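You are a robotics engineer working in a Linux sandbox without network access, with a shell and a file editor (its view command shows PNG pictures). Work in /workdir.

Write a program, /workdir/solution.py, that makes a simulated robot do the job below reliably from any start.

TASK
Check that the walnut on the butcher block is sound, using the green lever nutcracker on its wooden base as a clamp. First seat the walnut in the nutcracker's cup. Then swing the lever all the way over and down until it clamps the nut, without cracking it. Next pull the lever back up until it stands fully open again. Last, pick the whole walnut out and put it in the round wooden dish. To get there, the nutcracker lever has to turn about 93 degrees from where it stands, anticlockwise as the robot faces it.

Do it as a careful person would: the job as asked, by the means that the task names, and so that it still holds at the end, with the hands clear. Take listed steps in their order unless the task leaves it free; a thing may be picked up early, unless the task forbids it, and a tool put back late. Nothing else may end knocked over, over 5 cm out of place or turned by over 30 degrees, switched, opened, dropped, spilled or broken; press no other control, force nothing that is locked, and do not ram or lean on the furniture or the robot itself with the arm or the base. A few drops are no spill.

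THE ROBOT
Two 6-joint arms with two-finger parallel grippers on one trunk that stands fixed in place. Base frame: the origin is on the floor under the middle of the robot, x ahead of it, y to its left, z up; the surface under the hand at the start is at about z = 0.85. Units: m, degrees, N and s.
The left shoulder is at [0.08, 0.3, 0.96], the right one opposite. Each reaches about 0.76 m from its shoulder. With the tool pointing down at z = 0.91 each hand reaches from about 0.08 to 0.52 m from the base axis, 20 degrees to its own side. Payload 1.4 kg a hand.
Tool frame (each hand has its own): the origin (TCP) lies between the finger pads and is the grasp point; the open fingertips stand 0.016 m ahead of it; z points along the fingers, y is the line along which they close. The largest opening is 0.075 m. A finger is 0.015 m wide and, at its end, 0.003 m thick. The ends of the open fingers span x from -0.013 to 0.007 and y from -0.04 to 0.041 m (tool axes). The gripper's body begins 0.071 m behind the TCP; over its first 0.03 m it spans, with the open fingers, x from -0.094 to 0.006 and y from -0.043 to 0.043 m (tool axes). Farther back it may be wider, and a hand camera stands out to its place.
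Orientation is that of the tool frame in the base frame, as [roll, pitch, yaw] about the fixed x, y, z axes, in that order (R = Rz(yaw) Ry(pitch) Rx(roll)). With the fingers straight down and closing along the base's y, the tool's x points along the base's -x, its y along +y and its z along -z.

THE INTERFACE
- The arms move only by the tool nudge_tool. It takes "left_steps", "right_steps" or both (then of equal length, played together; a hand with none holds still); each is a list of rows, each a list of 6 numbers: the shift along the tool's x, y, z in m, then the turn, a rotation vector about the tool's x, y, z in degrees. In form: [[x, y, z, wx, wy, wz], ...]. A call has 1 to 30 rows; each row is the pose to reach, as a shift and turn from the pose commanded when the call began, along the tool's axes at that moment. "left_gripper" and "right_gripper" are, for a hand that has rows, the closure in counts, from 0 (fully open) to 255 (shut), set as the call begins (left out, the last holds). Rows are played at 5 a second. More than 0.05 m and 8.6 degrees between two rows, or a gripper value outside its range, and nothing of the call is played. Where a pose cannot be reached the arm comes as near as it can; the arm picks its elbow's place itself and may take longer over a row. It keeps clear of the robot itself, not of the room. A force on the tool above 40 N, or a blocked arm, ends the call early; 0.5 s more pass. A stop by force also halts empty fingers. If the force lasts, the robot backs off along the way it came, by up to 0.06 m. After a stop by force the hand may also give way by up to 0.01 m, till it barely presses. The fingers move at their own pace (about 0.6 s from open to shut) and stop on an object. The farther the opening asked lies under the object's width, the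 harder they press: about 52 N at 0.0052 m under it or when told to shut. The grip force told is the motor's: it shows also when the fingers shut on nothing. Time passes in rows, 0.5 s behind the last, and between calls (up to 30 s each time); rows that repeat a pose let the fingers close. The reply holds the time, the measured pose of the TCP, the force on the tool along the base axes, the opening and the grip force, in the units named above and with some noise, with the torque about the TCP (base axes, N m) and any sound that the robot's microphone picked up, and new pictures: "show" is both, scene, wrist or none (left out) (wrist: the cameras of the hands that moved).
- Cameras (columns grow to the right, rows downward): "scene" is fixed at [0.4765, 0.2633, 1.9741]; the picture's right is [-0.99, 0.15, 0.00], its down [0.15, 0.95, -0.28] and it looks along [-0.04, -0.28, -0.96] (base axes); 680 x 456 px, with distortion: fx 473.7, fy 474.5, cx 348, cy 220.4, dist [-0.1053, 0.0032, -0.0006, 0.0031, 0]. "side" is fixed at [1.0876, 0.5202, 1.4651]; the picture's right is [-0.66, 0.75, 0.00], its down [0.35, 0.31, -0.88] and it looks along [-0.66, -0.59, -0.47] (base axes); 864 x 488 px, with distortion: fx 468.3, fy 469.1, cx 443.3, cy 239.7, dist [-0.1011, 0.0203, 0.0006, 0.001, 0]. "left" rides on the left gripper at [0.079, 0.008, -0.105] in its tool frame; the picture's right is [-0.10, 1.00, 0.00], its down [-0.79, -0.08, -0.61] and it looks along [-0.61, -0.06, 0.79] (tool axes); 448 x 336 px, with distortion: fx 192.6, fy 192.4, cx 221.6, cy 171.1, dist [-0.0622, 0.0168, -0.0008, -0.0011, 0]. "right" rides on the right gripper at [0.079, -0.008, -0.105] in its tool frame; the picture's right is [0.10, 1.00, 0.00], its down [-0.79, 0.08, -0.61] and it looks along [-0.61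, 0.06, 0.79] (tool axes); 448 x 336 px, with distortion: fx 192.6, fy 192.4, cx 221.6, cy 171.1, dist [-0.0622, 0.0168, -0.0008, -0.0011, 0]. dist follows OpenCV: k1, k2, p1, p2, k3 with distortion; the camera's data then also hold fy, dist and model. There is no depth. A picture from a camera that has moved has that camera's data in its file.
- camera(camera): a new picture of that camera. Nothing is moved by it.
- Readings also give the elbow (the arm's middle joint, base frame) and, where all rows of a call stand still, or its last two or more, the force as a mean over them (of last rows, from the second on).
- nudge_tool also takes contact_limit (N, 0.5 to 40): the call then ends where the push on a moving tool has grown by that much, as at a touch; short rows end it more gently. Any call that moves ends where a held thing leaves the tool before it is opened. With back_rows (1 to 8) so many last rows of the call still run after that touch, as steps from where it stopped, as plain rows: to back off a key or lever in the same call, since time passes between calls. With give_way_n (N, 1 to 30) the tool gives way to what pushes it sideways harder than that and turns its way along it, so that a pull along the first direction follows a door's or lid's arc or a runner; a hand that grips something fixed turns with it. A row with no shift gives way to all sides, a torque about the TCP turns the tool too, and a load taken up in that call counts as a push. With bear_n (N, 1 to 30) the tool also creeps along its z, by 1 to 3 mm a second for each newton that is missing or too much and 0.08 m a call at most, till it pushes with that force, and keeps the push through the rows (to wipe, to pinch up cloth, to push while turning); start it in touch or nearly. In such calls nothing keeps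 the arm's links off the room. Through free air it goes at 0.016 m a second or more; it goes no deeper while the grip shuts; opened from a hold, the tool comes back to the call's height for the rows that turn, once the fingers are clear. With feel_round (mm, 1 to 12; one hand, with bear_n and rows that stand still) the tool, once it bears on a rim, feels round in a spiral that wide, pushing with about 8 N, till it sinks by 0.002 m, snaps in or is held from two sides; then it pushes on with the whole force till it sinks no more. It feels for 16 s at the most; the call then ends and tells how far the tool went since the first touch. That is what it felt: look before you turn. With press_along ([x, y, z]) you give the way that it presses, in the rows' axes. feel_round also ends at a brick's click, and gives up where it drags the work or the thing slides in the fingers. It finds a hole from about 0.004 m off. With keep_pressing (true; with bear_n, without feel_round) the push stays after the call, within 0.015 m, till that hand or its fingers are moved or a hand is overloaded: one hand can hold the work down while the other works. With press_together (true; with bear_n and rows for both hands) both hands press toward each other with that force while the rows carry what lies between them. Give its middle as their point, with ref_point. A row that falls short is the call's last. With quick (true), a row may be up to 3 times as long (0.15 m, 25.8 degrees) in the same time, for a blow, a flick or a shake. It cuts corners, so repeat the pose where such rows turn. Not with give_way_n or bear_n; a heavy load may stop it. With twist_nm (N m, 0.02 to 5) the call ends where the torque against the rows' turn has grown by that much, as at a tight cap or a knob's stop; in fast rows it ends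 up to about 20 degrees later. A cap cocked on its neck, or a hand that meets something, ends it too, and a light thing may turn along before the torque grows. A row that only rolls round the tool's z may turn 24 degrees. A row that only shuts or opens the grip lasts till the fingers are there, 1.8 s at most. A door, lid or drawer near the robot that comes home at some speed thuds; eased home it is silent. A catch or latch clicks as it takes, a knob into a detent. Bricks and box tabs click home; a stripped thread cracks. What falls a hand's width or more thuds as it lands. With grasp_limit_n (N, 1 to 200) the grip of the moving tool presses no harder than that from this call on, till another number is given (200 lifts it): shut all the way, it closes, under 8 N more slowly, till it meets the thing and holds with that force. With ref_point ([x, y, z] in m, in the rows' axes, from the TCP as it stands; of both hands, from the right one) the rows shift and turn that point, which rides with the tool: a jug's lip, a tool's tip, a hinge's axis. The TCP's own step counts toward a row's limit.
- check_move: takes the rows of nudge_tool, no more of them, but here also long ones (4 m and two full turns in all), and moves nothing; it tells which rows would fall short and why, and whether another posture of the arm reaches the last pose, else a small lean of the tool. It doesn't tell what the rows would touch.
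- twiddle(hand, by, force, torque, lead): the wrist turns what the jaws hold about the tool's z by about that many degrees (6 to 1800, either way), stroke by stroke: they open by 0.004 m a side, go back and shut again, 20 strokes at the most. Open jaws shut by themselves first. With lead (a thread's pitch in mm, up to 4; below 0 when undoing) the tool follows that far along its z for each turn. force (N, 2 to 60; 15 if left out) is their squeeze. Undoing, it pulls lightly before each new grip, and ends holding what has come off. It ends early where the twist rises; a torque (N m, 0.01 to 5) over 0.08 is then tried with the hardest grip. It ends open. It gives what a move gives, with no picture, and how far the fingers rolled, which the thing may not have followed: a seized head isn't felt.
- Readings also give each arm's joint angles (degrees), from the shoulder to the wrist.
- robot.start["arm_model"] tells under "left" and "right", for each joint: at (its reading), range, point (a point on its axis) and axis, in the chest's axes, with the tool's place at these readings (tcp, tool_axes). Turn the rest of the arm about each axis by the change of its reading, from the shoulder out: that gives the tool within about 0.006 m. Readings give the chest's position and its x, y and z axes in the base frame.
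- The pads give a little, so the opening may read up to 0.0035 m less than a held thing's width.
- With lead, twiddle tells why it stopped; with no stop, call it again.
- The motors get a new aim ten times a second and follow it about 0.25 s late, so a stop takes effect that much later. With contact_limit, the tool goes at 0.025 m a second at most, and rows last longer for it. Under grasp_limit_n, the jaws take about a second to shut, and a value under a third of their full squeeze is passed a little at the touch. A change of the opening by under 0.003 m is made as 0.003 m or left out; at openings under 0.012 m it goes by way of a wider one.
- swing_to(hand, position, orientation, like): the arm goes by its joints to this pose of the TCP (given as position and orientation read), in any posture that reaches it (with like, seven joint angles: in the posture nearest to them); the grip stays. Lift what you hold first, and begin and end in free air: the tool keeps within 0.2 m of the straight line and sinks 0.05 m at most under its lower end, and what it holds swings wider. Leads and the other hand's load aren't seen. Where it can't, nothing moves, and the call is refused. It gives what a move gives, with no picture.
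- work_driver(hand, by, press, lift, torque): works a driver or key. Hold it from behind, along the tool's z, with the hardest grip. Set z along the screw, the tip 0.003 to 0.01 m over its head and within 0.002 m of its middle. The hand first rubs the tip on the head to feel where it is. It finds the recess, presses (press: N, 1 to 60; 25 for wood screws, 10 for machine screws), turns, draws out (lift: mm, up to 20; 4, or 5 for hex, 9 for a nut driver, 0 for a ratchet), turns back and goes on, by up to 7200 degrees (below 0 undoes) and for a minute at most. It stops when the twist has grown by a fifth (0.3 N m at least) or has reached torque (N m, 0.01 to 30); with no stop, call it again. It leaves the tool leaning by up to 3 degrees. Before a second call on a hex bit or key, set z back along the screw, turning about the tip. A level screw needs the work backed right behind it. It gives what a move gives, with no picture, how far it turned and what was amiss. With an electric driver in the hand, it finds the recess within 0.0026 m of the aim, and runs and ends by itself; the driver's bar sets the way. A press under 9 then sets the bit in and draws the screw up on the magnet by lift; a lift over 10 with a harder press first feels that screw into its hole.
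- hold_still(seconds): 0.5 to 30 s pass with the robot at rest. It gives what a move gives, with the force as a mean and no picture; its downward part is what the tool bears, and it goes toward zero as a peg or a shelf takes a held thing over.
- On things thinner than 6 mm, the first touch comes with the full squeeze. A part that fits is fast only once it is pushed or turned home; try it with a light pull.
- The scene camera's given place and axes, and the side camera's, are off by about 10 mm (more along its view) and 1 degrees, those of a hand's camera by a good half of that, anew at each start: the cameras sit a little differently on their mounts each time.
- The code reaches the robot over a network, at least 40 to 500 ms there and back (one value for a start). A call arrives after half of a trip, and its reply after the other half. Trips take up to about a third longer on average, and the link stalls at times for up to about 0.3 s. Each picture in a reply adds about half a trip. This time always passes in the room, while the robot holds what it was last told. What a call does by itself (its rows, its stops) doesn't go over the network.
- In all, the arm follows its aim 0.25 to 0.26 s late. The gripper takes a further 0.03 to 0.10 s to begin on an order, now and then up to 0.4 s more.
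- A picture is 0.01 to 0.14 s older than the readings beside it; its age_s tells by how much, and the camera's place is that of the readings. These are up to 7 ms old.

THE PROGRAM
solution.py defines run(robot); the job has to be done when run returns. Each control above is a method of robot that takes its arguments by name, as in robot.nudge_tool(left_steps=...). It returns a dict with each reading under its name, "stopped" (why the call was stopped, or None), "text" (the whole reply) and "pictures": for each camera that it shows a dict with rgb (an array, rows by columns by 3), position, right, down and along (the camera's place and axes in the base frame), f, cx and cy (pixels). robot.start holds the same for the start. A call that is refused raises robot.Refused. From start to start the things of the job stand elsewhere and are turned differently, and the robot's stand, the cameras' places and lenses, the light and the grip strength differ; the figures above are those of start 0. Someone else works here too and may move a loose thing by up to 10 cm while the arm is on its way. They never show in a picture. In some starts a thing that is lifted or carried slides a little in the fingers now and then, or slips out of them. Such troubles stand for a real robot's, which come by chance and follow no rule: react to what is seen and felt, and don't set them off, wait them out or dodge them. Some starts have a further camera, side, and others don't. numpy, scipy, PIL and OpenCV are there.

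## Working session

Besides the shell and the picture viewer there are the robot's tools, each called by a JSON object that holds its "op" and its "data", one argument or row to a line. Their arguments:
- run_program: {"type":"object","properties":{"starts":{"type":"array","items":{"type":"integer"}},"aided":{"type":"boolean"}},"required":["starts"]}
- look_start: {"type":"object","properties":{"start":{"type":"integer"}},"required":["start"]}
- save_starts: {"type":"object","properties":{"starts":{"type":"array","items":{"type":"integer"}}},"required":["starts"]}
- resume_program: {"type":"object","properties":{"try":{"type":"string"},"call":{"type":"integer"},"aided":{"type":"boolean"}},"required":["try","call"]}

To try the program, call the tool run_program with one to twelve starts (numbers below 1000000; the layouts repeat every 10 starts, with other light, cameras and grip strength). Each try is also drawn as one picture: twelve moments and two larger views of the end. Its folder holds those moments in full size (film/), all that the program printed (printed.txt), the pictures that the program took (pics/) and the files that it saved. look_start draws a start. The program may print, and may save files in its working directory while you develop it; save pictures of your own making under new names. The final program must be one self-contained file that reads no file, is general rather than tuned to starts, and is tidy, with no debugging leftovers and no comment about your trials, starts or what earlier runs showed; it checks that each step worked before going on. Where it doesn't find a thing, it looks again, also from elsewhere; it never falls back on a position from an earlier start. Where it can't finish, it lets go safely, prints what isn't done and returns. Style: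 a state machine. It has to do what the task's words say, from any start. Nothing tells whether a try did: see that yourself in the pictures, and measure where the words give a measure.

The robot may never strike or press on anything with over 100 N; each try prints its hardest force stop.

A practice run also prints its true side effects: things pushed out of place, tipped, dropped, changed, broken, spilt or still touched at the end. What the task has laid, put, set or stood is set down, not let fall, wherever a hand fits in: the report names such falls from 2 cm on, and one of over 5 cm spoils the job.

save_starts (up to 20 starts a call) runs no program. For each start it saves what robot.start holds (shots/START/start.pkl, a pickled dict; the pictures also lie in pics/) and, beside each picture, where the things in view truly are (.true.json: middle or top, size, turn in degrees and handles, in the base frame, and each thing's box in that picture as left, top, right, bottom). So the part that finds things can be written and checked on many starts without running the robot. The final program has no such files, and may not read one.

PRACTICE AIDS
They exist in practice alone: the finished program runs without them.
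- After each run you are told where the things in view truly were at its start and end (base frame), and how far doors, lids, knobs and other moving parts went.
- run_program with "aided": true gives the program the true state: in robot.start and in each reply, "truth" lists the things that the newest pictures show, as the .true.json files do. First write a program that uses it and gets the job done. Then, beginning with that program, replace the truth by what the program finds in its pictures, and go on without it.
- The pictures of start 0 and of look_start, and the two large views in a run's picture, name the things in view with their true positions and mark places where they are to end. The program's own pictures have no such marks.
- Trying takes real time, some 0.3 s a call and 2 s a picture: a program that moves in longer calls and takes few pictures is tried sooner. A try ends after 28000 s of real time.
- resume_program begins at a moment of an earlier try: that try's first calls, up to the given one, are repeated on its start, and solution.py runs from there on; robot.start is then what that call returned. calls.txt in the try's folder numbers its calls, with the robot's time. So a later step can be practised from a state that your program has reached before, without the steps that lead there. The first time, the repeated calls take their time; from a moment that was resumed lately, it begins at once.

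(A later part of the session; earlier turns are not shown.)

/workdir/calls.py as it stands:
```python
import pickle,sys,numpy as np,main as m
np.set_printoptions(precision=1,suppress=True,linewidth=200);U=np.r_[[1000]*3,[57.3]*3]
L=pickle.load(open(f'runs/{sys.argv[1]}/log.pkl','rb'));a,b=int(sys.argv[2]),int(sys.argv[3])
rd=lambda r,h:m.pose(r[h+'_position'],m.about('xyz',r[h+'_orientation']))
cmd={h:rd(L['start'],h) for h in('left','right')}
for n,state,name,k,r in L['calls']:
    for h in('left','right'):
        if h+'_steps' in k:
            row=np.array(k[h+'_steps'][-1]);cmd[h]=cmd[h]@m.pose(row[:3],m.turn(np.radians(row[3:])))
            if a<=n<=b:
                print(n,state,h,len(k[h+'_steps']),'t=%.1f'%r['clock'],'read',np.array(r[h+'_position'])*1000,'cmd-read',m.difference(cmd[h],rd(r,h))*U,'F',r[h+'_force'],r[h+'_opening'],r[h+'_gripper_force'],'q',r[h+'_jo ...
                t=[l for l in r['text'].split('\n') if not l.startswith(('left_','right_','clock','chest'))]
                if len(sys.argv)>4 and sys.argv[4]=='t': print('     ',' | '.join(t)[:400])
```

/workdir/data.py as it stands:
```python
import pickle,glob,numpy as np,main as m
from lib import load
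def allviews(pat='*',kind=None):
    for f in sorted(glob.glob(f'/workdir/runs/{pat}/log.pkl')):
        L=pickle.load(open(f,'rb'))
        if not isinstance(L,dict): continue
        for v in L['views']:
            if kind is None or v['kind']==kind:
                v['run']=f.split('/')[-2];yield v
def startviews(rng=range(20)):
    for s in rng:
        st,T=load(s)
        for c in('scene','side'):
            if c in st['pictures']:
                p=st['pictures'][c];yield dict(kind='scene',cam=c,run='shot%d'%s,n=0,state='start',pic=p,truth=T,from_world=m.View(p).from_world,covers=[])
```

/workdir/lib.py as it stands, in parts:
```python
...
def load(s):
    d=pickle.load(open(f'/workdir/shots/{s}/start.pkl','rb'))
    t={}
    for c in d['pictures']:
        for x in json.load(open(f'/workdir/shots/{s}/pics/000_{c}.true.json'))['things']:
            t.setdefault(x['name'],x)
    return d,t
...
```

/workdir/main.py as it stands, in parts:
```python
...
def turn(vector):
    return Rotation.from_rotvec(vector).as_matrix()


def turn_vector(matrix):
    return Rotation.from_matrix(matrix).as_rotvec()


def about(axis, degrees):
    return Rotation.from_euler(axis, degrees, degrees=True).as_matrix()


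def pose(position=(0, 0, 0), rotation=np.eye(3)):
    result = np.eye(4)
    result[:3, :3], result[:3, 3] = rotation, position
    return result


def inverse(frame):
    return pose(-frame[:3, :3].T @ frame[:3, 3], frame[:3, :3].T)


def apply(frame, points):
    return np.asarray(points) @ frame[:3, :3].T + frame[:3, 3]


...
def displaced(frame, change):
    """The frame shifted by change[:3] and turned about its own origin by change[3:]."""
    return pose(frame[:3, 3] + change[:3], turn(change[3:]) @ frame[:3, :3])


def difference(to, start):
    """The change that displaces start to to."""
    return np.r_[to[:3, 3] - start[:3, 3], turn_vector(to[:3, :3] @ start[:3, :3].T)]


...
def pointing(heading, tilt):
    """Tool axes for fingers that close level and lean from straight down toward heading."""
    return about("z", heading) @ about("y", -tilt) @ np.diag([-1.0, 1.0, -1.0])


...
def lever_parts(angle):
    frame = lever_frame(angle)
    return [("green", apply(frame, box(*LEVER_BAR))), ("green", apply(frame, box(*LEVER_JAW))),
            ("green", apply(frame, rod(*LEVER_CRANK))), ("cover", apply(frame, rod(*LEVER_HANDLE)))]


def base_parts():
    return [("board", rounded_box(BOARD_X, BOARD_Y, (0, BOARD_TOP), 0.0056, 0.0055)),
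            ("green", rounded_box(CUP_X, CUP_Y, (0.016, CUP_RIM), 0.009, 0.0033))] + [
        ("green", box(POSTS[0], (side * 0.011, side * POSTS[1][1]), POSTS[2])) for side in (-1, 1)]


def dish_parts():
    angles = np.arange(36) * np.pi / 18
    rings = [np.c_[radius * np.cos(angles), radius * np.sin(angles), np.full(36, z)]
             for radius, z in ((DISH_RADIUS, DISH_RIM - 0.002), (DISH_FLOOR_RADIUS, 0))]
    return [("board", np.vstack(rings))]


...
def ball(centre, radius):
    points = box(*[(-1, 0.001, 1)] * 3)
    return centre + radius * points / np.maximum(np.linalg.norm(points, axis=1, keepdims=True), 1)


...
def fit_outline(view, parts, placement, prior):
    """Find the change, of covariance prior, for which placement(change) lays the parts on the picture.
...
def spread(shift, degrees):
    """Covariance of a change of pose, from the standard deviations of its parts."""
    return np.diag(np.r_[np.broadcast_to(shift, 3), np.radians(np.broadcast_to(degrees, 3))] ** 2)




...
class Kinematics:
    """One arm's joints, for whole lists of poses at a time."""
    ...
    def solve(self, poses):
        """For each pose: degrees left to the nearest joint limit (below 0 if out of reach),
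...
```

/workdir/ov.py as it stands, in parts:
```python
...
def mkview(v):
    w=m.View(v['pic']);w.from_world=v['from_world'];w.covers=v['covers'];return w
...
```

```bash
cd /workdir && cat > t33.py <<'E'
import pickle,glob,sys,numpy as np,main as m
np.set_printoptions(precision=1,suppress=True,linewidth=200);U=np.r_[[1000]*3,[57.3]*3]
rd=lambda r,h:m.pose(r[h+'_position'],m.about('xyz',r[h+'_orientation']))
for f in sorted(glob.glob(sys.argv[1]+'/log.pkl')):
    L=pickle.load(open(f,'rb'));C={c[0]:c for c in L['calls']}
    for v in L['views']:
        if v['kind']!='look': continue
        r=C[v['n']][4];h=v['cam']
        d=m.difference(rd(r,h),v['read'])*U
        jump=(v['error']-v['error0'])*U;sd=np.sqrt(np.diag(v['doubt0']))*U
        if np.abs(d[:3]).max()>1.5 or not v['located'] or (f.split('/')[1],v['n']) in (('011_start48',107),('013_start154',109)): print(f.split('/')[1],v['n'],v['state'],h,v['located'],'moved since',d,'age',v['pic'].get('age_s'),'sd',sd[:3])
E
python t33.py 'runs/01[013]_start*'; python calls.py 013_start154 107 112 t;  python calls.py 011_start48 103 110 t
```

```text
107 place right 30 t=210.4 read [ 544.  -244.7  924. ] cmd-read [ 1.9 -1.  -2.   0.1  0.5  0.3] F [-5.2, 0.5, -1.8] 0.0302 21.6 q [7.3, 31.7, 0.0, 78.7, 40.6, 91.8, -1.6]
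      right joints allow a turn about the tool's z of: [120.0, -120.0]
108 place right 5 t=212.2 read [ 616.3 -244.6  925.3] cmd-read [ 1.8 -1.1 -3.3  0.2 -0.1  0.3] F [-8.8, -0.6, -1.9] 0.0302 21.6 q [6.3, 54.7, 0.0, 38.8, 58.1, 91.4, -2.5]
      right joints allow a turn about the tool's z of: [120.0, -110.0]
110 place right 5 t=214.6 read [ 609.2 -219.2  891.2] cmd-read [-1.   1.9 -5.2  0.2  0.6 -0.1] F [-13.0, -2.7, -1.4] 0.0302 21.7 q [8.7, 54.3, 0.0, 46.8, 52.1, 91.2, 0.2]
      right joints allow a turn about the tool's z of: [120.0, -120.0]
112 place right 4 t=216.7 read [ 609.2 -217.3  873.5] cmd-read [-1.   2.  -4.7  0.4  0.5 -0.2] F [-6.0, -1.5, -0.8] 0.0302 21.3 q [8.9, 55.4, 0.0, 48.6, 49.9, 91.2, 0.4]
      right joints allow a turn about the tool's z of: [120.0, -120.0]
103 pick right 2 t=166.5 read [516.4  70.9 903.2] cmd-read [ 2.5 -0.1  9.1  0.6 -0.8 -0.2] F [-3.9, -3.9, -2.6] 0.0348 24.3 q [38.9, 53.8, 0.0, 47.9, 42.9, 89.7, 1.5]
      right joints allow a turn about the tool's z of: [120.0, -120.0]
104 pick right 2 t=167.5 read [519.9  71.5 913.1] cmd-read [ 1.5 -0.7  4.1  0.4 -0.5 -0.2] F [3.1, 2.6, 0.7] 0.0348 24.4 q [38.7, 53.7, 0.0, 46.3, 43.7, 89.7, 1.4]
      right joints allow a turn about the tool's z of: [120.0, -120.0]
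105 place right 30 t=176.4 read [ 504.3 -278.3  925.4] cmd-read [ 1.  -0.7 -2.   0.3  0.3 -0. ] F [-6.1, 1.1, -3.0] 0.0348 24.7 q [4.0, 30.1, 0.0, 78.8, 51.1, 94.7, 5.7]
      right joints allow a turn about the tool's z of: [110.0, -120.0]
106 place right 6 t=178.3 read [ 580.8 -308.5  924.1] cmd-read [ 2.5 -0.5 -0.7  0.3 -0.6  0. ] F [-6.6, 1.1, -1.9] 0.0348 23.8 q [0.0, 55.1, 0.0, 36.3, 69.3, 93.4, 1.8]
      right joints allow a turn about the tool's z of: [120.0, -120.0]
108 place right 4 t=179.8 read [ 561.3 -305.4  874.2] cmd-read [ 6.5  1.  12.8  0.6 -2.2 -0.1] F [5.6, 1.1, -1.7] 0.0348 24.3 q [-0.1, 50.7, 0.0, 55.4, 57.7, 92.1, 1.9]
      right joints allow a turn about the tool's z of: [120.0, -120.0]
109 place right 3 t=181.0 read [ 571.6 -304.5  891.1] cmd-read [ 2.8  0.1  8.8  0.1 -1.3 -0.3] F [-0.5, 0.9, -1.6] 0.0348 24.3 q [-0.3, 49.8, 0.0, 53.5, 57.4, 91.0, 1.9]
      right joints allow a turn about the tool's z of: [120.0, -120.0]Traceback (most recent call last):
  File "/workdir/t33.py", line 9, in <module>
    d=m.difference(rd(r,h),v['read'])*U
                   ~~^^^^^
  File "/workdir/t33.py", line 3, in <lambda>
    rd=lambda r,h:m.pose(r[h+'_position'],m.about('xyz',r[h+'_orientation']))
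                         ~^^^^^^^^^^^^^^^
KeyError: 'left_position'
```

```bash
cd /workdir && cat > t33.py <<'E'
import pickle,glob,sys,numpy as np,main as m
np.set_printoptions(precision=1,suppress=True,linewidth=200);U=np.r_[[1000]*3,[57.3]*3]
rd=lambda r,h:m.pose(r[h+'_position'],m.about('xyz',r[h+'_orientation']))
def cam(p): return m.pose(p['position'],m.turn(m.turn_vector(np.array([p["right"], p["down"], p["along"]], float).T)))
A=[]
for f in sorted(glob.glob(sys.argv[1]+'/log.pkl')):
    L=pickle.load(open(f,'rb'));C={c[0]:c for c in L['calls']}
    G={h:m.inverse(cam(L['start']['pictures'][h]))@rd(L['start'],h) for h in('left','right')}
    for v in L['views']:
        if v['kind']!='look': continue
        h=v['cam']
        d=m.difference(cam(v['pic'])@G[h],v['read'])*U;A.append(d)
        jump=(v['error']-v['error0'])*U;sd=np.sqrt(np.diag(v['doubt0']))*U
        if np.abs(d[:3]).max()>2.5 or not v['located'] or (f.split('/')[1],v['n']) in (('011_start48',107),('013_start154',109)): print(f.split('/')[1],v['n'],v['state'],h,v['located'],'moved since',d,'age',v['pic'].get('age_s'),'sd',sd[:3])
print(len(A),np.std(A,0))
E
python t33.py 'runs/01[013]_start*'
```

```text
011_start1050 76 pick left False moved since [ 1.5 -0.7  1.5 -0.4 -0.1  0.1] age 0.024 sd [1.8 2.2 1.8]
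011_start2061 103 pick right True moved since [-1.7 -1.7 -2.9 -0.4  0.7 -0. ] age 0.031 sd [11.8 11.7 11.8]
011_start3072 24 place left False moved since [ 0.1  0.1 -0.1  0.1 -0.   0. ] age 0.037 sd [2.6 3.3 2.7]
011_start4083 14 pick left False moved since [ 0.2  0.   0.2 -0.   0.  -0. ] age 0.109 sd [5.8 6.  6.2]
011_start44 116 place right False moved since [ 0.3 -0.1 -0.4 -0.  -0.  -0. ] age 0.05 sd [2.7 2.3 2.3]
011_start44 124 place right False moved since [ 0.3 -0.9  0.5 -0.  -0.2 -0.1] age 0.023 sd [3.2 2.8 2.9]
011_start48 107 place right True moved since [ 1.4 -0.1  1.5  0.  -0.3 -0. ] age 0.031 sd [16. 16. 16.]
013_start154 109 place right True moved since [ 3.6  0.3  7.1  0.1 -1.1  0. ] age 0.038 sd [16. 16. 16.]
013_start154 111 place right False moved since [-0.  -0.2  0.  -0.   0.   0. ] age 0.029 sd [2.2 2.1 2.1]
323 [0.4 0.3 0.6 0.1 0.1 0.1]
```

```bash
cd /workdir && cat t13.py && python t13.py 'runs/01[013]_start*' | cut -c1-200 | tail -60; cat t24.py
```

```text
from data import *
import sys
np.set_printoptions(precision=1,suppress=True,linewidth=200)
last=None
for v in allviews(sys.argv[1],'look'):
    if v['held'] is None or not v['located'] or v.get('at_dish'): continue
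    key=(v['run'],tuple(v['held']))
    if key!=last: last=key;continue
    T=v['truth'];C=m.pose(T['nutcracker cup']['top'][:2]+[.85],m.about('z',T['nutcracker cup']['yaw']))
    W=m.displaced(v['read'],v['error']);c=m.apply(v['cracker']@m.inverse(C),T['walnut']['centre'])
    h=m.apply(m.inverse(W),c)
    print(v['run'],v['n'],v['cam'],'believed',v['held']*1000,'true',h*1000,'diff',(h-v['held'])*1000,'op',v['opening'],'tilt %.0f'%m.tilt_of(W))
import pickle,numpy as np,cv2,main as m,sys,time
from nutdev import dataset
from ov import mkview
np.set_printoptions(precision=2,suppress=True,linewidth=200)
D=dataset();coarse={i:c for i,c,s in pickle.load(open('coarse.pkl','rb'))};m.NUT_NEAR=m.NUT_FAR=0
def one(i):
    v=D[i];w=mkview(v);room=m.Room();room.cracker=v['C'];room.dish=v['dish'];wrist=v['kind']=='look'
    if wrist and i not in coarse: return None
    near=v['c'] if wrist else None;t=time.time()
    c=m.find_nut(w,room,near);t=time.time()-t;s=w.match
    ref=coarse[i] if wrist else v['c'];X=m.apply(w.from_world,ref);ray=X/np.linalg.norm(X);off=m.apply(w.from_world,c)-X;perp=np.linalg.norm(off-off@ray*ray)
    a=np.radians(np.arange(0,360,45));room.decoys=[c]+list(c+.022*np.c_[np.cos(a),np.sin(a),0*a])
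    m.find_nut(w,room,near)
    return v['cam'],v['run'],v['n'],perp,s,w.match,t,c-v['c']
if __name__=='__main__':
    from multiprocessing import Pool
    cv2.setNumThreads(1)
    R=[r for r in Pool(2).map(one,range(len(D))) if r]
    for cams in(('left','right'),('scene',),('side',)):
        Q=[r for r in R if r[0] in cams];A=np.array([r[3:7] for r in Q]);ok=A[:,0]<.009
        print(cams,len(Q),'bad',[(r[1][-2:],r[2],round(r[3]*1000),round(r[4],2)) for r in Q if r[3]>.009],'pos',np.percentile(A[ok,1],(0,2,10,50)),'neg',np.percentile(A[ok,2],(50,75,90,100)),'t',A[:,3].mean(),'err sd',np.array([r[7] for r in Q])[ok].std(0)*1000)
```

```bash
cd /workdir && python t13.py '01[013]_start*' | cut -c1-200 | tail -60; cat data.py | head -30
```

```text
010_start40 26 left believed [-4.2  0.   7.1] true [-7.7  1.6 10.8] diff [-3.5  1.6  3.7] op 0.0344 tilt 44
010_start40 84 left believed [ 0.8 -0.  11.4] true [ 0.1 -0.2  7.7] diff [-0.7 -0.2 -3.7] op 0.0347 tilt 23
010_start41 24 left believed [-0.7  0.   8. ] true [1.1 0.7 7.8] diff [ 1.7  0.7 -0.2] op 0.0283 tilt 56
010_start41 86 left believed [-0.4  0.  10.2] true [-1.2  1.4 12.9] diff [-0.8  1.4  2.7] op 0.0283 tilt 40
010_start42 24 left believed [-2.5  0.   7.8] true [-1.   0.7  7.4] diff [ 1.4  0.7 -0.4] op 0.0353 tilt 44
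010_start42 83 left believed [ 0.4  0.  10.9] true [ 1.6 -1.6  9.7] diff [ 1.2 -1.6 -1.2] op 0.0334 tilt 23
010_start45 23 left believed [-2.6  0.   7.6] true [-3.2  0.3  9.6] diff [-0.6  0.3  2. ] op 0.0288 tilt 48
010_start45 83 left believed [ 0.3  0.  11. ] true [ 2.5 -0.2  6.9] diff [ 2.2 -0.2 -4.1] op 0.0297 tilt 27
011_start1050 24 left believed [-1.3 -0.   9.2] true [-4.  -0.8 16.3] diff [-2.7 -0.8  7. ] op 0.0343 tilt 48
011_start1050 87 left believed [ 2.7 -0.  12.1] true [ 5.  -1.2  7.6] diff [ 2.3 -1.2 -4.4] op 0.0355 tilt 24
011_start2061 25 left believed [-1.9  0.   7.4] true [-1.1  0.9  9.4] diff [0.8 0.9 1.9] op 0.0282 tilt 56
011_start2061 89 left believed [-2.3  0.  11. ] true [-2.3  0.1 12.2] diff [0.  0.1 1.2] op 0.0291 tilt 35
011_start3072 81 left believed [ 1.1 -0.  11.7] true [-1.3  0.7 12.5] diff [-2.4  0.7  0.8] op 0.0354 tilt 23
011_start4083 23 left believed [-1.7  0.   7.7] true [-4.2 -1.5 12. ] diff [-2.5 -1.5  4.3] op 0.0333 tilt 48
011_start4083 84 left believed [ 0.6  0.  11.1] true [2.1 0.5 8.1] diff [ 1.5  0.5 -3. ] op 0.0335 tilt 31
011_start43 23 left believed [-2.   0.   8.8] true [-5.6 -0.3 16.4] diff [-3.6 -0.3  7.6] op 0.0335 tilt 48
011_start43 86 left believed [ 2.9 -0.  11.3] true [ 5.1 -1.7  8.1] diff [ 2.2 -1.7 -3.3] op 0.0335 tilt 32
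011_start44 24 left believed [-0.2  0.   7.7] true [-0.4 -1.   9.1] diff [-0.1 -1.   1.4] op 0.033 tilt 49
011_start44 87 left believed [-1.4  0.  11.2] true [-0.3 -1.2  7.7] diff [ 1.  -1.2 -3.5] op 0.033 tilt 28
011_start46 24 left believed [-1.3 -0.   8.1] true [-0.7  0.1  8.5] diff [0.7 0.1 0.4] op 0.0334 tilt 48
011_start46 86 left believed [ 2.3 -0.  10.9] true [ 3.1 -0.8  9.2] diff [ 0.8 -0.8 -1.7] op 0.0337 tilt 28
011_start47 27 left believed [-1.5 -0.   8.7] true [-3.  -0.8  4.5] diff [-1.5 -0.8 -4.2] op 0.0296 tilt 47
011_start47 85 left believed [-2.7 -0.   7.5] true [-2.  -0.4  6.4] diff [ 0.7 -0.4 -1.1] op 0.0284 tilt 27
011_start48 26 left believed [-2.1  0.   8. ] true [-4.  -0.6  9.1] diff [-1.9 -0.6  1.2] op 0.031 tilt 44
011_start48 82 left believed [ 0.9 -0.  12.1] true [ 0.2 -0.1 11.6] diff [-0.8 -0.1 -0.5] op 0.0299 tilt 24
011_start49 24 left believed [-1.5  0.   7.8] true [-0.3 -0.5  5.9] diff [ 1.2 -0.5 -1.9] op 0.0284 tilt 44
011_start49 85 left believed [ 1.4  0.  11.3] true [ 3.3 -1.3  8.6] diff [ 1.9 -1.3 -2.7] op 0.0294 tilt 27
011_start5094 23 left believed [-1.9  0.   8.4] true [-0.8  1.2  6.2] diff [ 1.1  1.2 -2.1] op 0.0317 tilt 44
011_start5094 82 left believed [-0.2  0.  10.3] true [1.9 0.2 7. ] diff [ 2.1  0.2 -3.3] op 0.0298 tilt 27
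011_start6105 23 left believed [-2.5 -0.   8.2] true [-6.  -0.7 11.6] diff [-3.6 -0.7  3.4] op 0.0287 tilt 48
011_start6105 85 left believed [ 0.3  0.  11.8] true [ 2.6 -1.4  9.7] diff [ 2.2 -1.4 -2.1] op 0.0283 tilt 32
013_start154 24 left believed [-1.2 -0.   8.3] true [-0.9  0.1  8.2] diff [ 0.3  0.1 -0.1] op 0.0314 tilt 44
013_start154 83 left believed [ 3.1  0.  12.5] true [ 2.2  0.8 13.8] diff [-0.9  0.8  1.3] op 0.0298 tilt 28
import pickle,glob,numpy as np,main as m
from lib import load
def allviews(pat='*',kind=None):
    for f in sorted(glob.glob(f'/workdir/runs/{pat}/log.pkl')):
        L=pickle.load(open(f,'rb'))
        if not isinstance(L,dict): continue
        for v in L['views']:
            if kind is None or v['kind']==kind:
                v['run']=f.split('/')[-2];yield v
def startviews(rng=range(20)):
    for s in rng:
        st,T=load(s)
        for c in('scene','side'):
            if c in st['pictures']:
                p=st['pictures'][c];yield dict(kind='scene',cam=c,run='shot%d'%s,n=0,state='start',pic=p,truth=T,from_world=m.View(p).from_world,covers=[])
```

```bash
cd /workdir && time python t24.py 2>&1 | cut -c1-900; grep -h " nut .* scene" runs/01[013]_start*/trace.txt | awk '{print $4}' | sort | tr '\n' ' '; echo; grep -hE " nut .* (left|right)" runs/01[013]_start*/trace.txt | awk '{print $4}' | sort | head -30 | tr '\n' ' '
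python - <<'E'
import pickle,numpy as np,main as m
L=pickle.load(open('runs/013_start154/log.pkl','rb'))
k=m.Kinematics(L['start'],'left');print(np.degrees(k.limits))
for x,y,z,h,t in [(0.26,.3,.25,-35,15),(.3,.25,.2,-25,0),(.3,.25,.2,-25,10),(.3,.25,.25,-25,10),(.3,.25,.25,-25,20),(.3,.25,.3,-25,30),(.3,.2,.18,-25,5),(.35,.2,.2,-25,5),(.35,.2,.25,-25,15),(.4,.2,.25,-25,15)]:
    s,e,_=k.solve(np.array([m.pose((x,y,.85+z),m.pointing(h,t))]));print(x,y,z,h,t,s,e)
E
```

```text
('left', 'right') 124 bad [('37', 35, 10, np.float64(0.88))] pos [0.83 0.85 0.88 0.94] neg [0.94 0.96 1.   1.03] t 0.12932973331020725 err sd [2.1  4.04 0.54]
('scene',) 60 bad [] pos [0.73 0.73 0.75 0.81] neg [0.59 0.64 0.68 0.71] t 0.9852102796236674 err sd [2.68 2.63 0.52]
('side',) 58 bad [('22', 8, 551, np.float64(0.83)), ('23', 8, 543, np.float64(0.72)), ('26', 8, 469, np.float64(0.83)), ('26', 153, 149, np.float64(0.85)), ('31', 8, 13, np.float64(0.76)), ('28', 124, 55, np.float64(0.7)), ('30', 8, 62, np.float64(0.75)), ('32', 97, 687, np.float64(0.78)), ('34', 8, 790, np.float64(0.73)), ('35', 8, 145, np.float64(0.74)), ('37', 126, 53, np.float64(0.82))] pos [0.74 0.75 0.79 0.85] neg [0.76 0.77 0.81 0.84] t 0.9563927444918402 err sd [6.21 2.57 2.54]
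0.57 0.60 0.67 0.69 0.69 0.69 0.71 0.71 0.71 0.71 0.74 0.74 0.74 0.74 0.74 0.75 0.76 0.77 0.77 0.77 0.77 0.78 0.78 0.78 0.78 0.78 0.79 0.79 0.79 0.79 0.79 0.79 0.80 0.80 0.81 0.81 0.82 0.83 0.83 0.83 0.83 0.83 0.83 0.84 0.84 0.84 0.84 0.84 0.84 0.85 0.85 0.85 0.85 0.85 0.85 0.85 0.85 0.85 0.85 0.86 0.86 0.86 0.86 0.86 0.86 0.86 0.86 0.86 0.86 0.86 0.87 0.87 0.87 0.87 0.88 0.88 0.88 0.88 0.88 0.89 0.90 0.90 0.90 0.90 0.90 0.90 0.91 
0.73 0.78 0.78 0.80 0.81 0.81 0.82 0.82 0.82 0.83 0.84 0.84 0.84 0.85 0.85 0.85 0.85 0.86 0.86 0.86 0.86 0.86 0.86 0.86 0.87 0.87 0.87 0.87 0.87 0.87 [[-148.  173.]
 [ -88.  118.]
 [   2.  175.]
 [ -88.   88.]
 [   2.  178.]
 [-118.  118.]]
0.26 0.3 0.25 -35 15 [-1.] [85.43222502]
0.3 0.25 0.2 -25 0 [-1.] [82.72350164]
0.3 0.25 0.2 -25 10 [5.28286111] [90.91359358]
0.3 0.25 0.25 -25 10 [-1.] [73.59092736]
0.3 0.25 0.25 -25 20 [2.94845129] [83.55178146]
0.3 0.25 0.3 -25 30 [1.15459234] [74.79695329]
0.3 0.2 0.18 -25 5 [5.45528645] [89.12454389]
0.35 0.2 0.2 -25 5 [-1.] [70.36808009]
0.35 0.2 0.25 -25 15 [-1.] [64.09393547]
0.4 0.2 0.25 -25 15 [-1.] [44.81613969]
real	2m14.817s
user	4m3.009s
sys	0m19.051s
```

```bash
cd /workdir && grep -h "lean cmd" runs/01[013]_start*/trace.txt | awk '{printf "%s/%s ", $3, $5}'; echo; grep -h "lever seen" runs/01[013]_start*/trace.txt | awk '{printf "%.1f ", $3}'; echo
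cat > t34.py <<'E'
from data import *
from ov import mkview
import sys,cv2
np.set_printoptions(precision=1,suppress=True,linewidth=200);U=np.r_[[1000]*3,[57.3]*3]
V=list(allviews('01[013]_start*','look'))
def one(i):
    v=V[i];w=mkview(v);e=v['error0'];W=m.displaced(v['read'],e)
    nut=v['nut'] if v['held'] is None else m.apply(W,v['held'])
    w.covers=list(w.covers)[:5]+[m.apply(v['mount']@m.inverse(W),m.ball(nut,0.024))]
    parts,frame=(m.dish_parts(),m.pose(v['dish'])) if v['at_dish'] else (m.base_parts()+m.lever_parts(v['lever']),v['cracker'])
    f=lambda P:m.fit_outline(w,parts,lambda c:v['mount']@m.inverse(m.displaced(v['read'],e+c))@frame,P)
    a=f(v['doubt0'])
    if a[3]>.72: return
    b=f(v['doubt0']+m.spread(.01,2))
    return '%s %d %s %s narrow %d %.2f %s wide %d %.2f %s'%(v['run'],v['n'],v['state'],v['at_dish'],a[2],a[3],a[0]*U,b[2],b[3],b[0]*U)
from multiprocessing import Pool
cv2.setNumThreads(1)
for r in Pool(2).map(one,range(len(V))):
    if r: print(r)
E
python t34.py
```

```text
-12.0/1.2 99.0/95.8 -12.0/1.1 101.0/97.1 -12.0/2.6 101.0/97.1 -12.0/2.2 101.0/96.2 -12.0/1.9 101.0/97.2 -12.0/1.6 101.0/96.8 -12.0/2.4 101.0/96.8 -12.0/1.7 101.0/96.2 -12.0/1.7 101.0/96.5 -12.0/2.2 99.0/95.4 -12.0/2.2 101.0/96.9 -12.0/2.4 101.0/96.3 -12.0/1.1 99.0/95.6 -14.0/0.7 101.0/97.6 -12.0/1.0 97.0/93.9 -12.0/1.7 99.0/95.8 -14.0/0.5 99.0/94.7 
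94.8 94.9 94.9 95.0 94.9 95.0 94.9 94.9 95.0 95.0 95.0 95.0 94.9 95.0 95.0 95.0 95.0 95.1 94.9 95.0 94.9 95.0 95.0 95.0 94.9 95.0 95.0 95.0 94.9 95.0 94.9 95.0 95.0 95.0 94.9 95.0 94.9 95.0 94.9 94.9 94.9 95.0 95.0 95.0 94.9 95.0 94.9 95.0 94.9 94.9 94.9 94.9 94.9 95.0 94.9 95.0 94.9 95.0 93.9 93.9 94.9 95.0 95.0 95.0 94.9 94.9 94.4 94.6 
010_start40 14 pick False narrow 64 0.62 [ 0.5  0.8 -0.5 -0.1 -0.1 -0.1] wide 61 0.64 [ 3.4  5.4 -1.6 -1.9 -0.2  0.1]
010_start40 26 place False narrow 112 0.68 [ 1.5  1.1 -0.3 -0.1  0.3  0. ] wide 121 0.69 [ 1.8  2.9  1.1  0.4  0.4 -0.1]
010_start40 35 place False narrow 98 0.59 [-0.4  1.8 -0.8 -0.1 -0.1  0. ] wide 126 0.74 [-0.9  5.3  0.4 -0.2 -0.6 -0.1]
010_start40 39 take_handle False narrow 192 0.70 [-13.3 -24.2  -7.8   0.8  -1.7   0.3] wide 188 0.69 [-12.3 -24.   -6.4   0.7  -1.2   0.3]
010_start40 74 pick False narrow 117 0.69 [-4.2  8.1  2.5 -1.  -0.6  0. ] wide 117 0.69 [-4.1  8.4  2.4 -1.3 -0.7 -0. ]
010_start40 76 pick False narrow 115 0.67 [ 2.7  1.3 -0.8 -0.2 -0.2  0.3] wide 122 0.69 [ 2.2  2.4 -0.1 -0.7 -0.6  1. ]
010_start41 12 pick False narrow 105 0.70 [ 4.  11.9 -5.9  0.1 -1.7  0.3] wide 113 0.74 [ 4.5 14.5 -6.2 -0.1 -1.7  0. ]
010_start41 14 pick False narrow 154 0.70 [-3.4  0.4  7.   0.5 -0.1 -0.7] wide 149 0.64 [-4.3  2.   8.3  0.7 -0.3 -0.7]
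010_start41 22 place False narrow 146 0.68 [ 1.2 -1.1 -0.1  0.6  1.6  1. ] wide 148 0.69 [ 1.1 -1.2  0.   0.7  1.7  1. ]
010_start41 24 place False narrow 122 0.59 [ 0.2  0.8 -0.4 -0.  -0.1  0.3] wide 122 0.59 [-0.3  0.7 -0.1  0.3 -0.1  1. ]
010_start41 33 place False narrow 105 0.60 [-0.8 -0.2 -0.6  0.  -0.   0.2] wide 106 0.65 [-1.1  3.8 -2.  -0.7 -1.2 -1.1]
010_start41 75 pick False narrow 105 0.61 [ 0.2  1.1 -0.8  0.  -0.1  0. ] wide 118 0.68 [-0.3  5.5 -1.9 -0.5 -1.3 -0.7]
010_start41 100 pick False narrow 182 0.70 [-5.6 -6.8  6.7  0.  -0.  -0.2] wide 180 0.70 [-5.8 -6.9  6.7  0.  -0.1 -0.2]
010_start41 114 place True narrow 123 0.69 [ 2.9  2.   0.5 -0.  -0.2 -0.4] wide 127 0.71 [ 2.7  2.   0.5  0.  -0.7 -0.3]
010_start41 120 place True narrow 126 0.68 [-0.1 -0.   0.9 -0.1 -0.2 -0. ] wide 143 0.77 [-0.5 -0.1  2.   0.  -1.3  0.2]
010_start42 24 place False narrow 140 0.70 [ 1.4  1.5 -0.7  0.2 -0.1  0.1] wide 130 0.64 [ 1.   8.7  0.2 -0.4 -0.5  0.4]
010_start42 29 place False narrow 125 0.63 [-0.7  1.4  1.3  0.2  0.   0.1] wide 135 0.71 [-0.6  6.1  1.2 -0.1 -0.2 -0. ]
010_start42 71 pick False narrow 121 0.71 [ 1.8  2.2 -0.2 -0.3  0.1 -0.3] wide 123 0.76 [ 2.6  4.  -0.2 -1.   0.7 -1.7]
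010_start45 21 place False narrow 128 0.66 [ 0.1  5.5 -0.6  0.4  0.5  0.2] wide 122 0.64 [ 0.1  6.4 -0.4  0.3  0.5  0.1]
010_start45 23 place False narrow 115 0.56 [ 0.5 -0.9 -0.2  0.1 -0.1  0.2] wide 109 0.54 [ 2.3  5.1  0.3 -0.6  0.8 -0.5]
010_start45 32 place False narrow 112 0.63 [-0.6 -0.5 -0.8  0.1 -0.1  0.1] wide 92 0.58 [-0.5  1.9 -2.1 -1.3 -1.1 -0.7]
010_start45 74 pick False narrow 105 0.59 [-2.  -0.1  0.9  0.  -0.3  0.1] wide 123 0.68 [-1.6  5.1 -0.3 -1.6 -0.9 -1.1]
010_start45 99 pick False narrow 190 0.71 [ 0.3  0.2 -0.2 -0.  -0.1  0.1] wide 192 0.72 [ 0.2 -0.3 -0.5  0.1 -0.3  0.3]
011_start1050 14 pick False narrow 61 0.72 [ 0.3  0.6 -4.1 -0.4  0.  -0.3] wide 64 0.78 [-0.2  0.8 -6.3 -1.4  0.3 -0.1]
011_start1050 22 place False narrow 109 0.62 [ 8.4 11.2  1.8  1.2  0.6 -1. ] wide 111 0.63 [ 8.4 11.4  1.9  1.2  0.6 -0.9]
011_start1050 24 place False narrow 94 0.56 [ 1.  -0.2  0.1  0.1  0.2 -0.4] wide 95 0.59 [ 1.5 -0.5 -0.1  0.2  0.5 -0.8]
011_start1050 33 place False narrow 97 0.61 [-0.  -0.4 -1.1  0.2  0.   0. ] wide 97 0.61 [ 0.9 -2.3 -2.1  0.1 -0.1 -0.1]
011_start1050 76 pick False narrow 102 0.50 [ 3.1  2.3 -0.2  0.1 -0.1  0.1] wide 109 0.55 [ 3.   3.  -0.2  0.1 -0.3  0.3]
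011_start2061 12 pick False narrow 119 0.63 [ 6.  14.2 -3.3  0.  -1.   0. ] wide 110 0.64 [ 6.1 12.8 -4.7  0.2 -2.1 -0. ]
011_start2061 14 pick False narrow 148 0.66 [-3.  -1.7  6.9  0.7  0.1 -0.5] wide 140 0.68 [-5.7  3.6 10.6  1.2  0.4 -0.5]
011_start2061 25 place False narrow 126 0.59 [ 0.2 -0.7 -1.1  0.1  0.1  0.3] wide 125 0.60 [ 0.  -1.4 -0.9  0.4  0.1  0.9]
011_start2061 34 place False narrow 123 0.70 [-0.2 -0.3  0.4  0.1  0.   0.1] wide 139 0.75 [-0.6  3.5 -0.4 -1.  -1.1 -1.1]
011_start2061 78 pick False narrow 130 0.66 [ 2.2  3.4 -2.  -0.2  0.1 -0.2] wide 117 0.68 [ 0.5  5.1 -0.9  0.6  0.   1.2]
011_start3072 22 place False narrow 115 0.66 [-0.8  6.4  2.6  2.   0.3  0.8] wide 115 0.66 [-0.7  6.2  2.8  2.1  0.4  0.9]
011_start3072 24 place False narrow 102 0.49 [ 0.4  0.9 -0.5  0.1 -0.  -0.1] wide 104 0.62 [ 0.3  5.3 -0.2 -1.   0.1 -1.6]
011_start3072 30 place False narrow 105 0.54 [-1.1  2.5 -0.8 -0.4 -0.3 -0.5] wide 109 0.64 [-1.2  4.5 -0.5 -0.8 -0.  -1.2]
011_start3072 34 take_handle False narrow 219 0.71 [ -9.4 -26.9  -8.   -0.3   1.8  -1.3] wide 185 0.61 [-17.3 -29.9 -20.    0.5  -2.9  -0.7]
011_start3072 72 pick False narrow 106 0.56 [1.1 0.8 0.3 0.  0.  0.2] wide 111 0.67 [ 0.5  7.   0.5 -0.9 -0.5 -0.5]
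011_start4083 14 pick False narrow 23 0.35 [ 1.2  1.8  2.5 -0.5  0.3 -0.3] wide 53 0.64 [-1.1  1.1 -1.7 -1.5 -1.  -0.3]
011_start4083 21 place False narrow 132 0.68 [ 1.2  7.9 -2.9 -1.7  0.3 -2. ] wide 136 0.70 [ 1.9  7.9 -3.4 -2.   0.3 -2.4]
011_start4083 23 place False narrow 119 0.62 [-1.9 -2.7 -0.1 -0.1 -0.2 -0. ] wide 115 0.59 [-2.3 -4.  -1.2 -0.5 -0.8  0.9]
011_start4083 31 place False narrow 116 0.65 [-0.3 -0.5 -0.3  0.  -0.2  0. ] wide 137 0.71 [-1.2 -1.3 -1.1 -0.5 -1.4  1.7]
011_start4083 72 pick False narrow 131 0.70 [-2.1  1.9 -1.  -0.2 -1.1  0.5] wide 136 0.71 [-2.4  1.7 -1.3 -0.3 -1.3  0.8]
011_start4083 74 pick False narrow 111 0.56 [ 3.3  2.4 -0.5 -0.6 -0.1 -0.5] wide 113 0.65 [ 2.6  3.3 -0.7 -1.3 -0.4  0.3]
011_start43 14 pick False narrow 63 0.60 [-0.1 -0.2 -0.2 -0.  -0.8 -0. ] wide 67 0.63 [-1.6  1.1  0.3  0.  -1.1 -0.1]
011_start43 21 place False narrow 104 0.63 [ 4.1  9.9 -2.4 -1.3  0.2 -0.7] wide 107 0.63 [ 4.1  9.9 -2.4 -1.4  0.2 -0.7]
011_start43 23 place False narrow 95 0.63 [-1.4  0.7  0.8 -0.1 -0.1 -0.1] wide 104 0.65 [-0.7  1.1  0.5 -1.  -0.3 -1.2]
011_start43 29 place False narrow 84 0.59 [-0.3 -0.2  0.2 -0.  -0.  -0.2] wide 87 0.60 [ 0.5 -0.9 -0.4 -0.3  0.2 -1. ]
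011_start43 71 pick False narrow 113 0.66 [ 0.8  7.5 -2.3 -0.6 -0.9 -0.5] wide 126 0.71 [ 1.4  7.2 -3.2 -1.3 -1.2 -0.8]
011_start43 73 pick False narrow 108 0.63 [2.3 1.1 0.5 0.2 0.  0.4] wide 114 0.71 [ 1.8  1.2  0.2 -0.8 -0.3  1.3]
011_start44 22 place False narrow 114 0.70 [ 7.4  8.7 -3.9 -1.9 -0.6 -0.8] wide 118 0.71 [ 7.2  8.8 -4.4 -2.1 -0.9 -0.9]
011_start44 24 place False narrow 107 0.61 [ 0.5 -0.8  1.  -0.1  0.1 -0.1] wide 108 0.62 [ 0.6 -0.7  1.  -0.3  0.1 -0.5]
011_start44 31 place False narrow 105 0.71 [-0.2  0.1 -1.1 -0.   0.1 -0.1] wide 103 0.70 [ 0.   0.1 -1.1 -0.   0.3 -0.4]
011_start44 72 pick False narrow 106 0.65 [ 2.5  2.4  0.5 -0.3 -0.  -0.1] wide 102 0.63 [ 2.6  3.8  1.  -0.7  0.3 -0.5]
011_start44 114 place True narrow 80 0.54 [  2.2 -14.2  -1.    1.7  -0.4   0. ] wide 122 0.86 [ 7.2 -1.7  0.6 -2.3 -0.5 -0.2]
011_start44 116 place True narrow 53 0.31 [1.7 3.3 2.7 0.1 0.1 0.8] wide 147 0.89 [ 4.2 10.3  1.2 -3.2  0.4 -0.4]
011_start44 124 place True narrow 88 0.39 [-0.8  3.8  2.2 -0.4 -0.1 -0. ] wide 163 0.92 [ 4.3 11.   1.3 -3.2  0.4 -0.7]
011_start46 22 place False narrow 124 0.60 [ 2.  -1.1 -6.3 -0.5 -0.5  0.6] wide 129 0.64 [ 1.9 -1.5 -6.4 -0.5 -0.6  0.8]
011_start46 24 place False narrow 98 0.55 [ 0.1 -0.4 -0.7 -0.1  0.   0. ] wide 106 0.49 [ 1.7  2.2 -0.5 -0.6  0.8 -0.2]
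011_start46 34 place False narrow 98 0.58 [-0.2 -1.1 -0.4 -0.1  0.   0.1] wide 100 0.60 [ 0.4  0.4 -1.9 -1.4 -0.8 -0.6]
011_start46 76 pick False narrow 86 0.52 [-1.2  0.8 -0.6 -0.2 -0.4 -0. ] wide 109 0.60 [-1.7  6.8 -1.  -0.7 -0.9 -0.3]
011_start47 13 pick False narrow 66 0.59 [ 9.2  7.9 -2.8  1.9 -0.7  1. ] wide 62 0.57 [ 8.4  9.4 -1.8  2.2 -0.8  1. ]
011_start47 27 place False narrow 103 0.64 [-0.9  0.3  0.1  0.  -0.1 -0.4] wide 113 0.69 [-0.7  0.9  0.1 -0.4  0.1 -1.2]
011_start47 73 pick False narrow 128 0.67 [ 1.8  3.2 -4.9  1.3 -0.1 -0.2] wide 129 0.69 [ 1.2  2.9 -4.2  1.7  0.   0.3]
011_start47 75 pick False narrow 106 0.62 [-0.3  2.7 -0.3 -0.2 -0.1 -0.3] wide 115 0.71 [-0.5  4.8 -0.5 -0.7 -0.3 -0.8]
011_start48 24 place False narrow 113 0.69 [ 7.9  8.5 -1.8 -0.4 -1.7 -0.6] wide 120 0.74 [ 8.1  9.3 -2.1 -0.7 -1.8 -0.7]
011_start48 26 place False narrow 114 0.61 [ 1.1 -1.7  0.   0.  -0.1  0.4] wide 114 0.64 [ 0.4 -3.  -1.3 -0.5 -0.5  1.3]
011_start48 31 place False narrow 112 0.64 [-1.2 -0.9 -0.4  0.1 -0.3  0.1] wide 115 0.69 [-1.7 -1.7 -0.7  0.1 -0.7  0.9]
011_start48 73 pick False narrow 131 0.67 [0.7 0.8 0.2 0.  0.1 0. ] wide 126 0.66 [-0.5  6.8  0.1 -0.9 -0.9  0. ]
011_start48 110 place True narrow 116 0.54 [-9.6 -0.3 -9.3  0.3 -1.6 -0.5] wide 185 0.83 [ -8.8  -0.4 -13.   -0.1   2.4   1.4]
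011_start48 120 place True narrow 108 0.56 [-1.3 -1.4 -3.6  0.   1.   0.1] wide 154 0.81 [-0.6 -1.3 -5.3 -0.2  3.5 -0.4]
011_start49 14 pick False narrow 60 0.64 [ 1.1  2.  -1.2  0.2 -0.   0. ] wide 71 0.62 [ 0.1  6.9 -5.4 -3.2  0.3  0.4]
011_start49 22 place False narrow 105 0.69 [ 6.   8.4 -2.6 -2.  -1.7 -1.9] wide 111 0.70 [ 5.8  8.9 -3.3 -2.5 -2.1 -2. ]
011_start49 24 place False narrow 114 0.63 [-0.  -1.7 -0.1  0.1 -0.2  0.2] wide 108 0.57 [-0.2 -3.2 -1.1 -0.  -0.7  0.4]
011_start49 31 place False narrow 116 0.72 [-0.8 -0.2 -0.7  0.  -0.3  0.1] wide 107 0.68 [-1.  -0.4 -1.  -0.1 -0.6  0.1]
011_start49 72 pick False narrow 104 0.62 [-0.6  3.8  1.4 -1.1 -1.3 -0.2] wide 107 0.64 [ 0.1  4.3  0.7 -1.8 -1.4 -0.9]
011_start49 74 pick False narrow 101 0.61 [ 3.1  1.6 -1.3 -0.7 -0.  -0.5] wide 100 0.62 [ 2.9  2.8 -1.3 -1.1 -0.2 -0.8]
011_start5094 32 place False narrow 119 0.71 [-0.7  0.1  0.5 -0.2  0.1  0. ] wide 112 0.70 [-1.   4.5  0.4 -1.1 -0.3 -0.6]
011_start6105 12 pick False narrow 76 0.64 [ 1.2 -0.5  3.7 -0.4 -0.4  0.1] wide 77 0.66 [ 1.3 -0.5  3.3 -0.5 -0.5  0.1]
011_start6105 14 pick False narrow 99 0.66 [ 1.3 -0.5 -3.6 -0.1 -0.3 -0.2] wide 105 0.64 [ 0.3 -1.1 -5.5 -0.2 -0.7 -0. ]
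011_start6105 21 place False narrow 123 0.68 [ 0.2  9.5 -2.5 -0.9  0.3 -0.9] wide 132 0.72 [ 0.1  9.9 -2.6 -1.   0.3 -1. ]
011_start6105 23 place False narrow 114 0.63 [-0.8 -1.1 -0.1  0.2 -0.1 -0.1] wide 108 0.59 [-1.  -1.  -0.  -0.  -0.1 -0.8]
011_start6105 31 place False narrow 106 0.71 [-1.  -1.  -0.2  0.  -0.1 -0.2] wide 100 0.65 [-0.9 -2.  -0.7 -0.  -0.5  0.2]
011_start6105 70 pick False narrow 106 0.67 [-3.6  4.9 -2.  -0.6 -0.7 -0.5] wide 110 0.69 [-3.6  5.8 -2.3 -0.9 -0.8 -0.8]
011_start6105 72 pick False narrow 99 0.62 [ 1.7  0.1 -1.6 -0.2  0.1 -0.2] wide 114 0.61 [ 1.5 -0.9 -2.2 -0.6 -0.7  0.8]
011_start6105 99 pick False narrow 150 0.72 [-2.3  0.4 -1.9 -0.4 -1.1 -0.1] wide 152 0.72 [-2.5  0.4 -2.  -0.5 -1.3 -0.1]
013_start154 13 pick False narrow 104 0.70 [-1.3  1.6 -1.2  0.7 -0.4 -0.5] wide 102 0.71 [-1.   1.7 -1.7  0.7 -0.5 -0.6]
013_start154 22 place False narrow 131 0.72 [ 3.  -0.5 -3.1 -0.1  0.   0.1] wide 131 0.72 [ 3.  -0.7 -3.3 -0.2 -0.   0.1]
013_start154 24 place False narrow 110 0.66 [ 0.5  0.3 -0.9 -0.1  0.1 -0.5] wide 118 0.67 [ 0.3  4.5 -0.5 -1.2 -0.2 -1.4]
013_start154 31 place False narrow 99 0.63 [-0.8 -0.5  0.1 -0.2 -0.1  0. ] wide 111 0.70 [-1.3  3.4 -0.3 -1.5 -0.8 -0.9]
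013_start154 73 pick False narrow 120 0.69 [ 0.2  0.2  0.2 -0.1 -0.  -0.1] wide 122 0.69 [ 0.   4.5 -0.  -1.2 -0.3 -1.4]
013_start154 111 place True narrow 38 0.21 [-5.9 -0.6 -3.8  0.  -0.3 -0.9] wide 139 0.80 [ -6.   -3.4 -12.7   0.    2.4  -0.1]
013_start154 120 place True narrow 98 0.50 [-7.5 -1.4 -9.7  0.3 -0.3 -1. ] wide 159 0.82 [ -6.7  -1.4 -12.8   0.1   2.4  -0.3]
```

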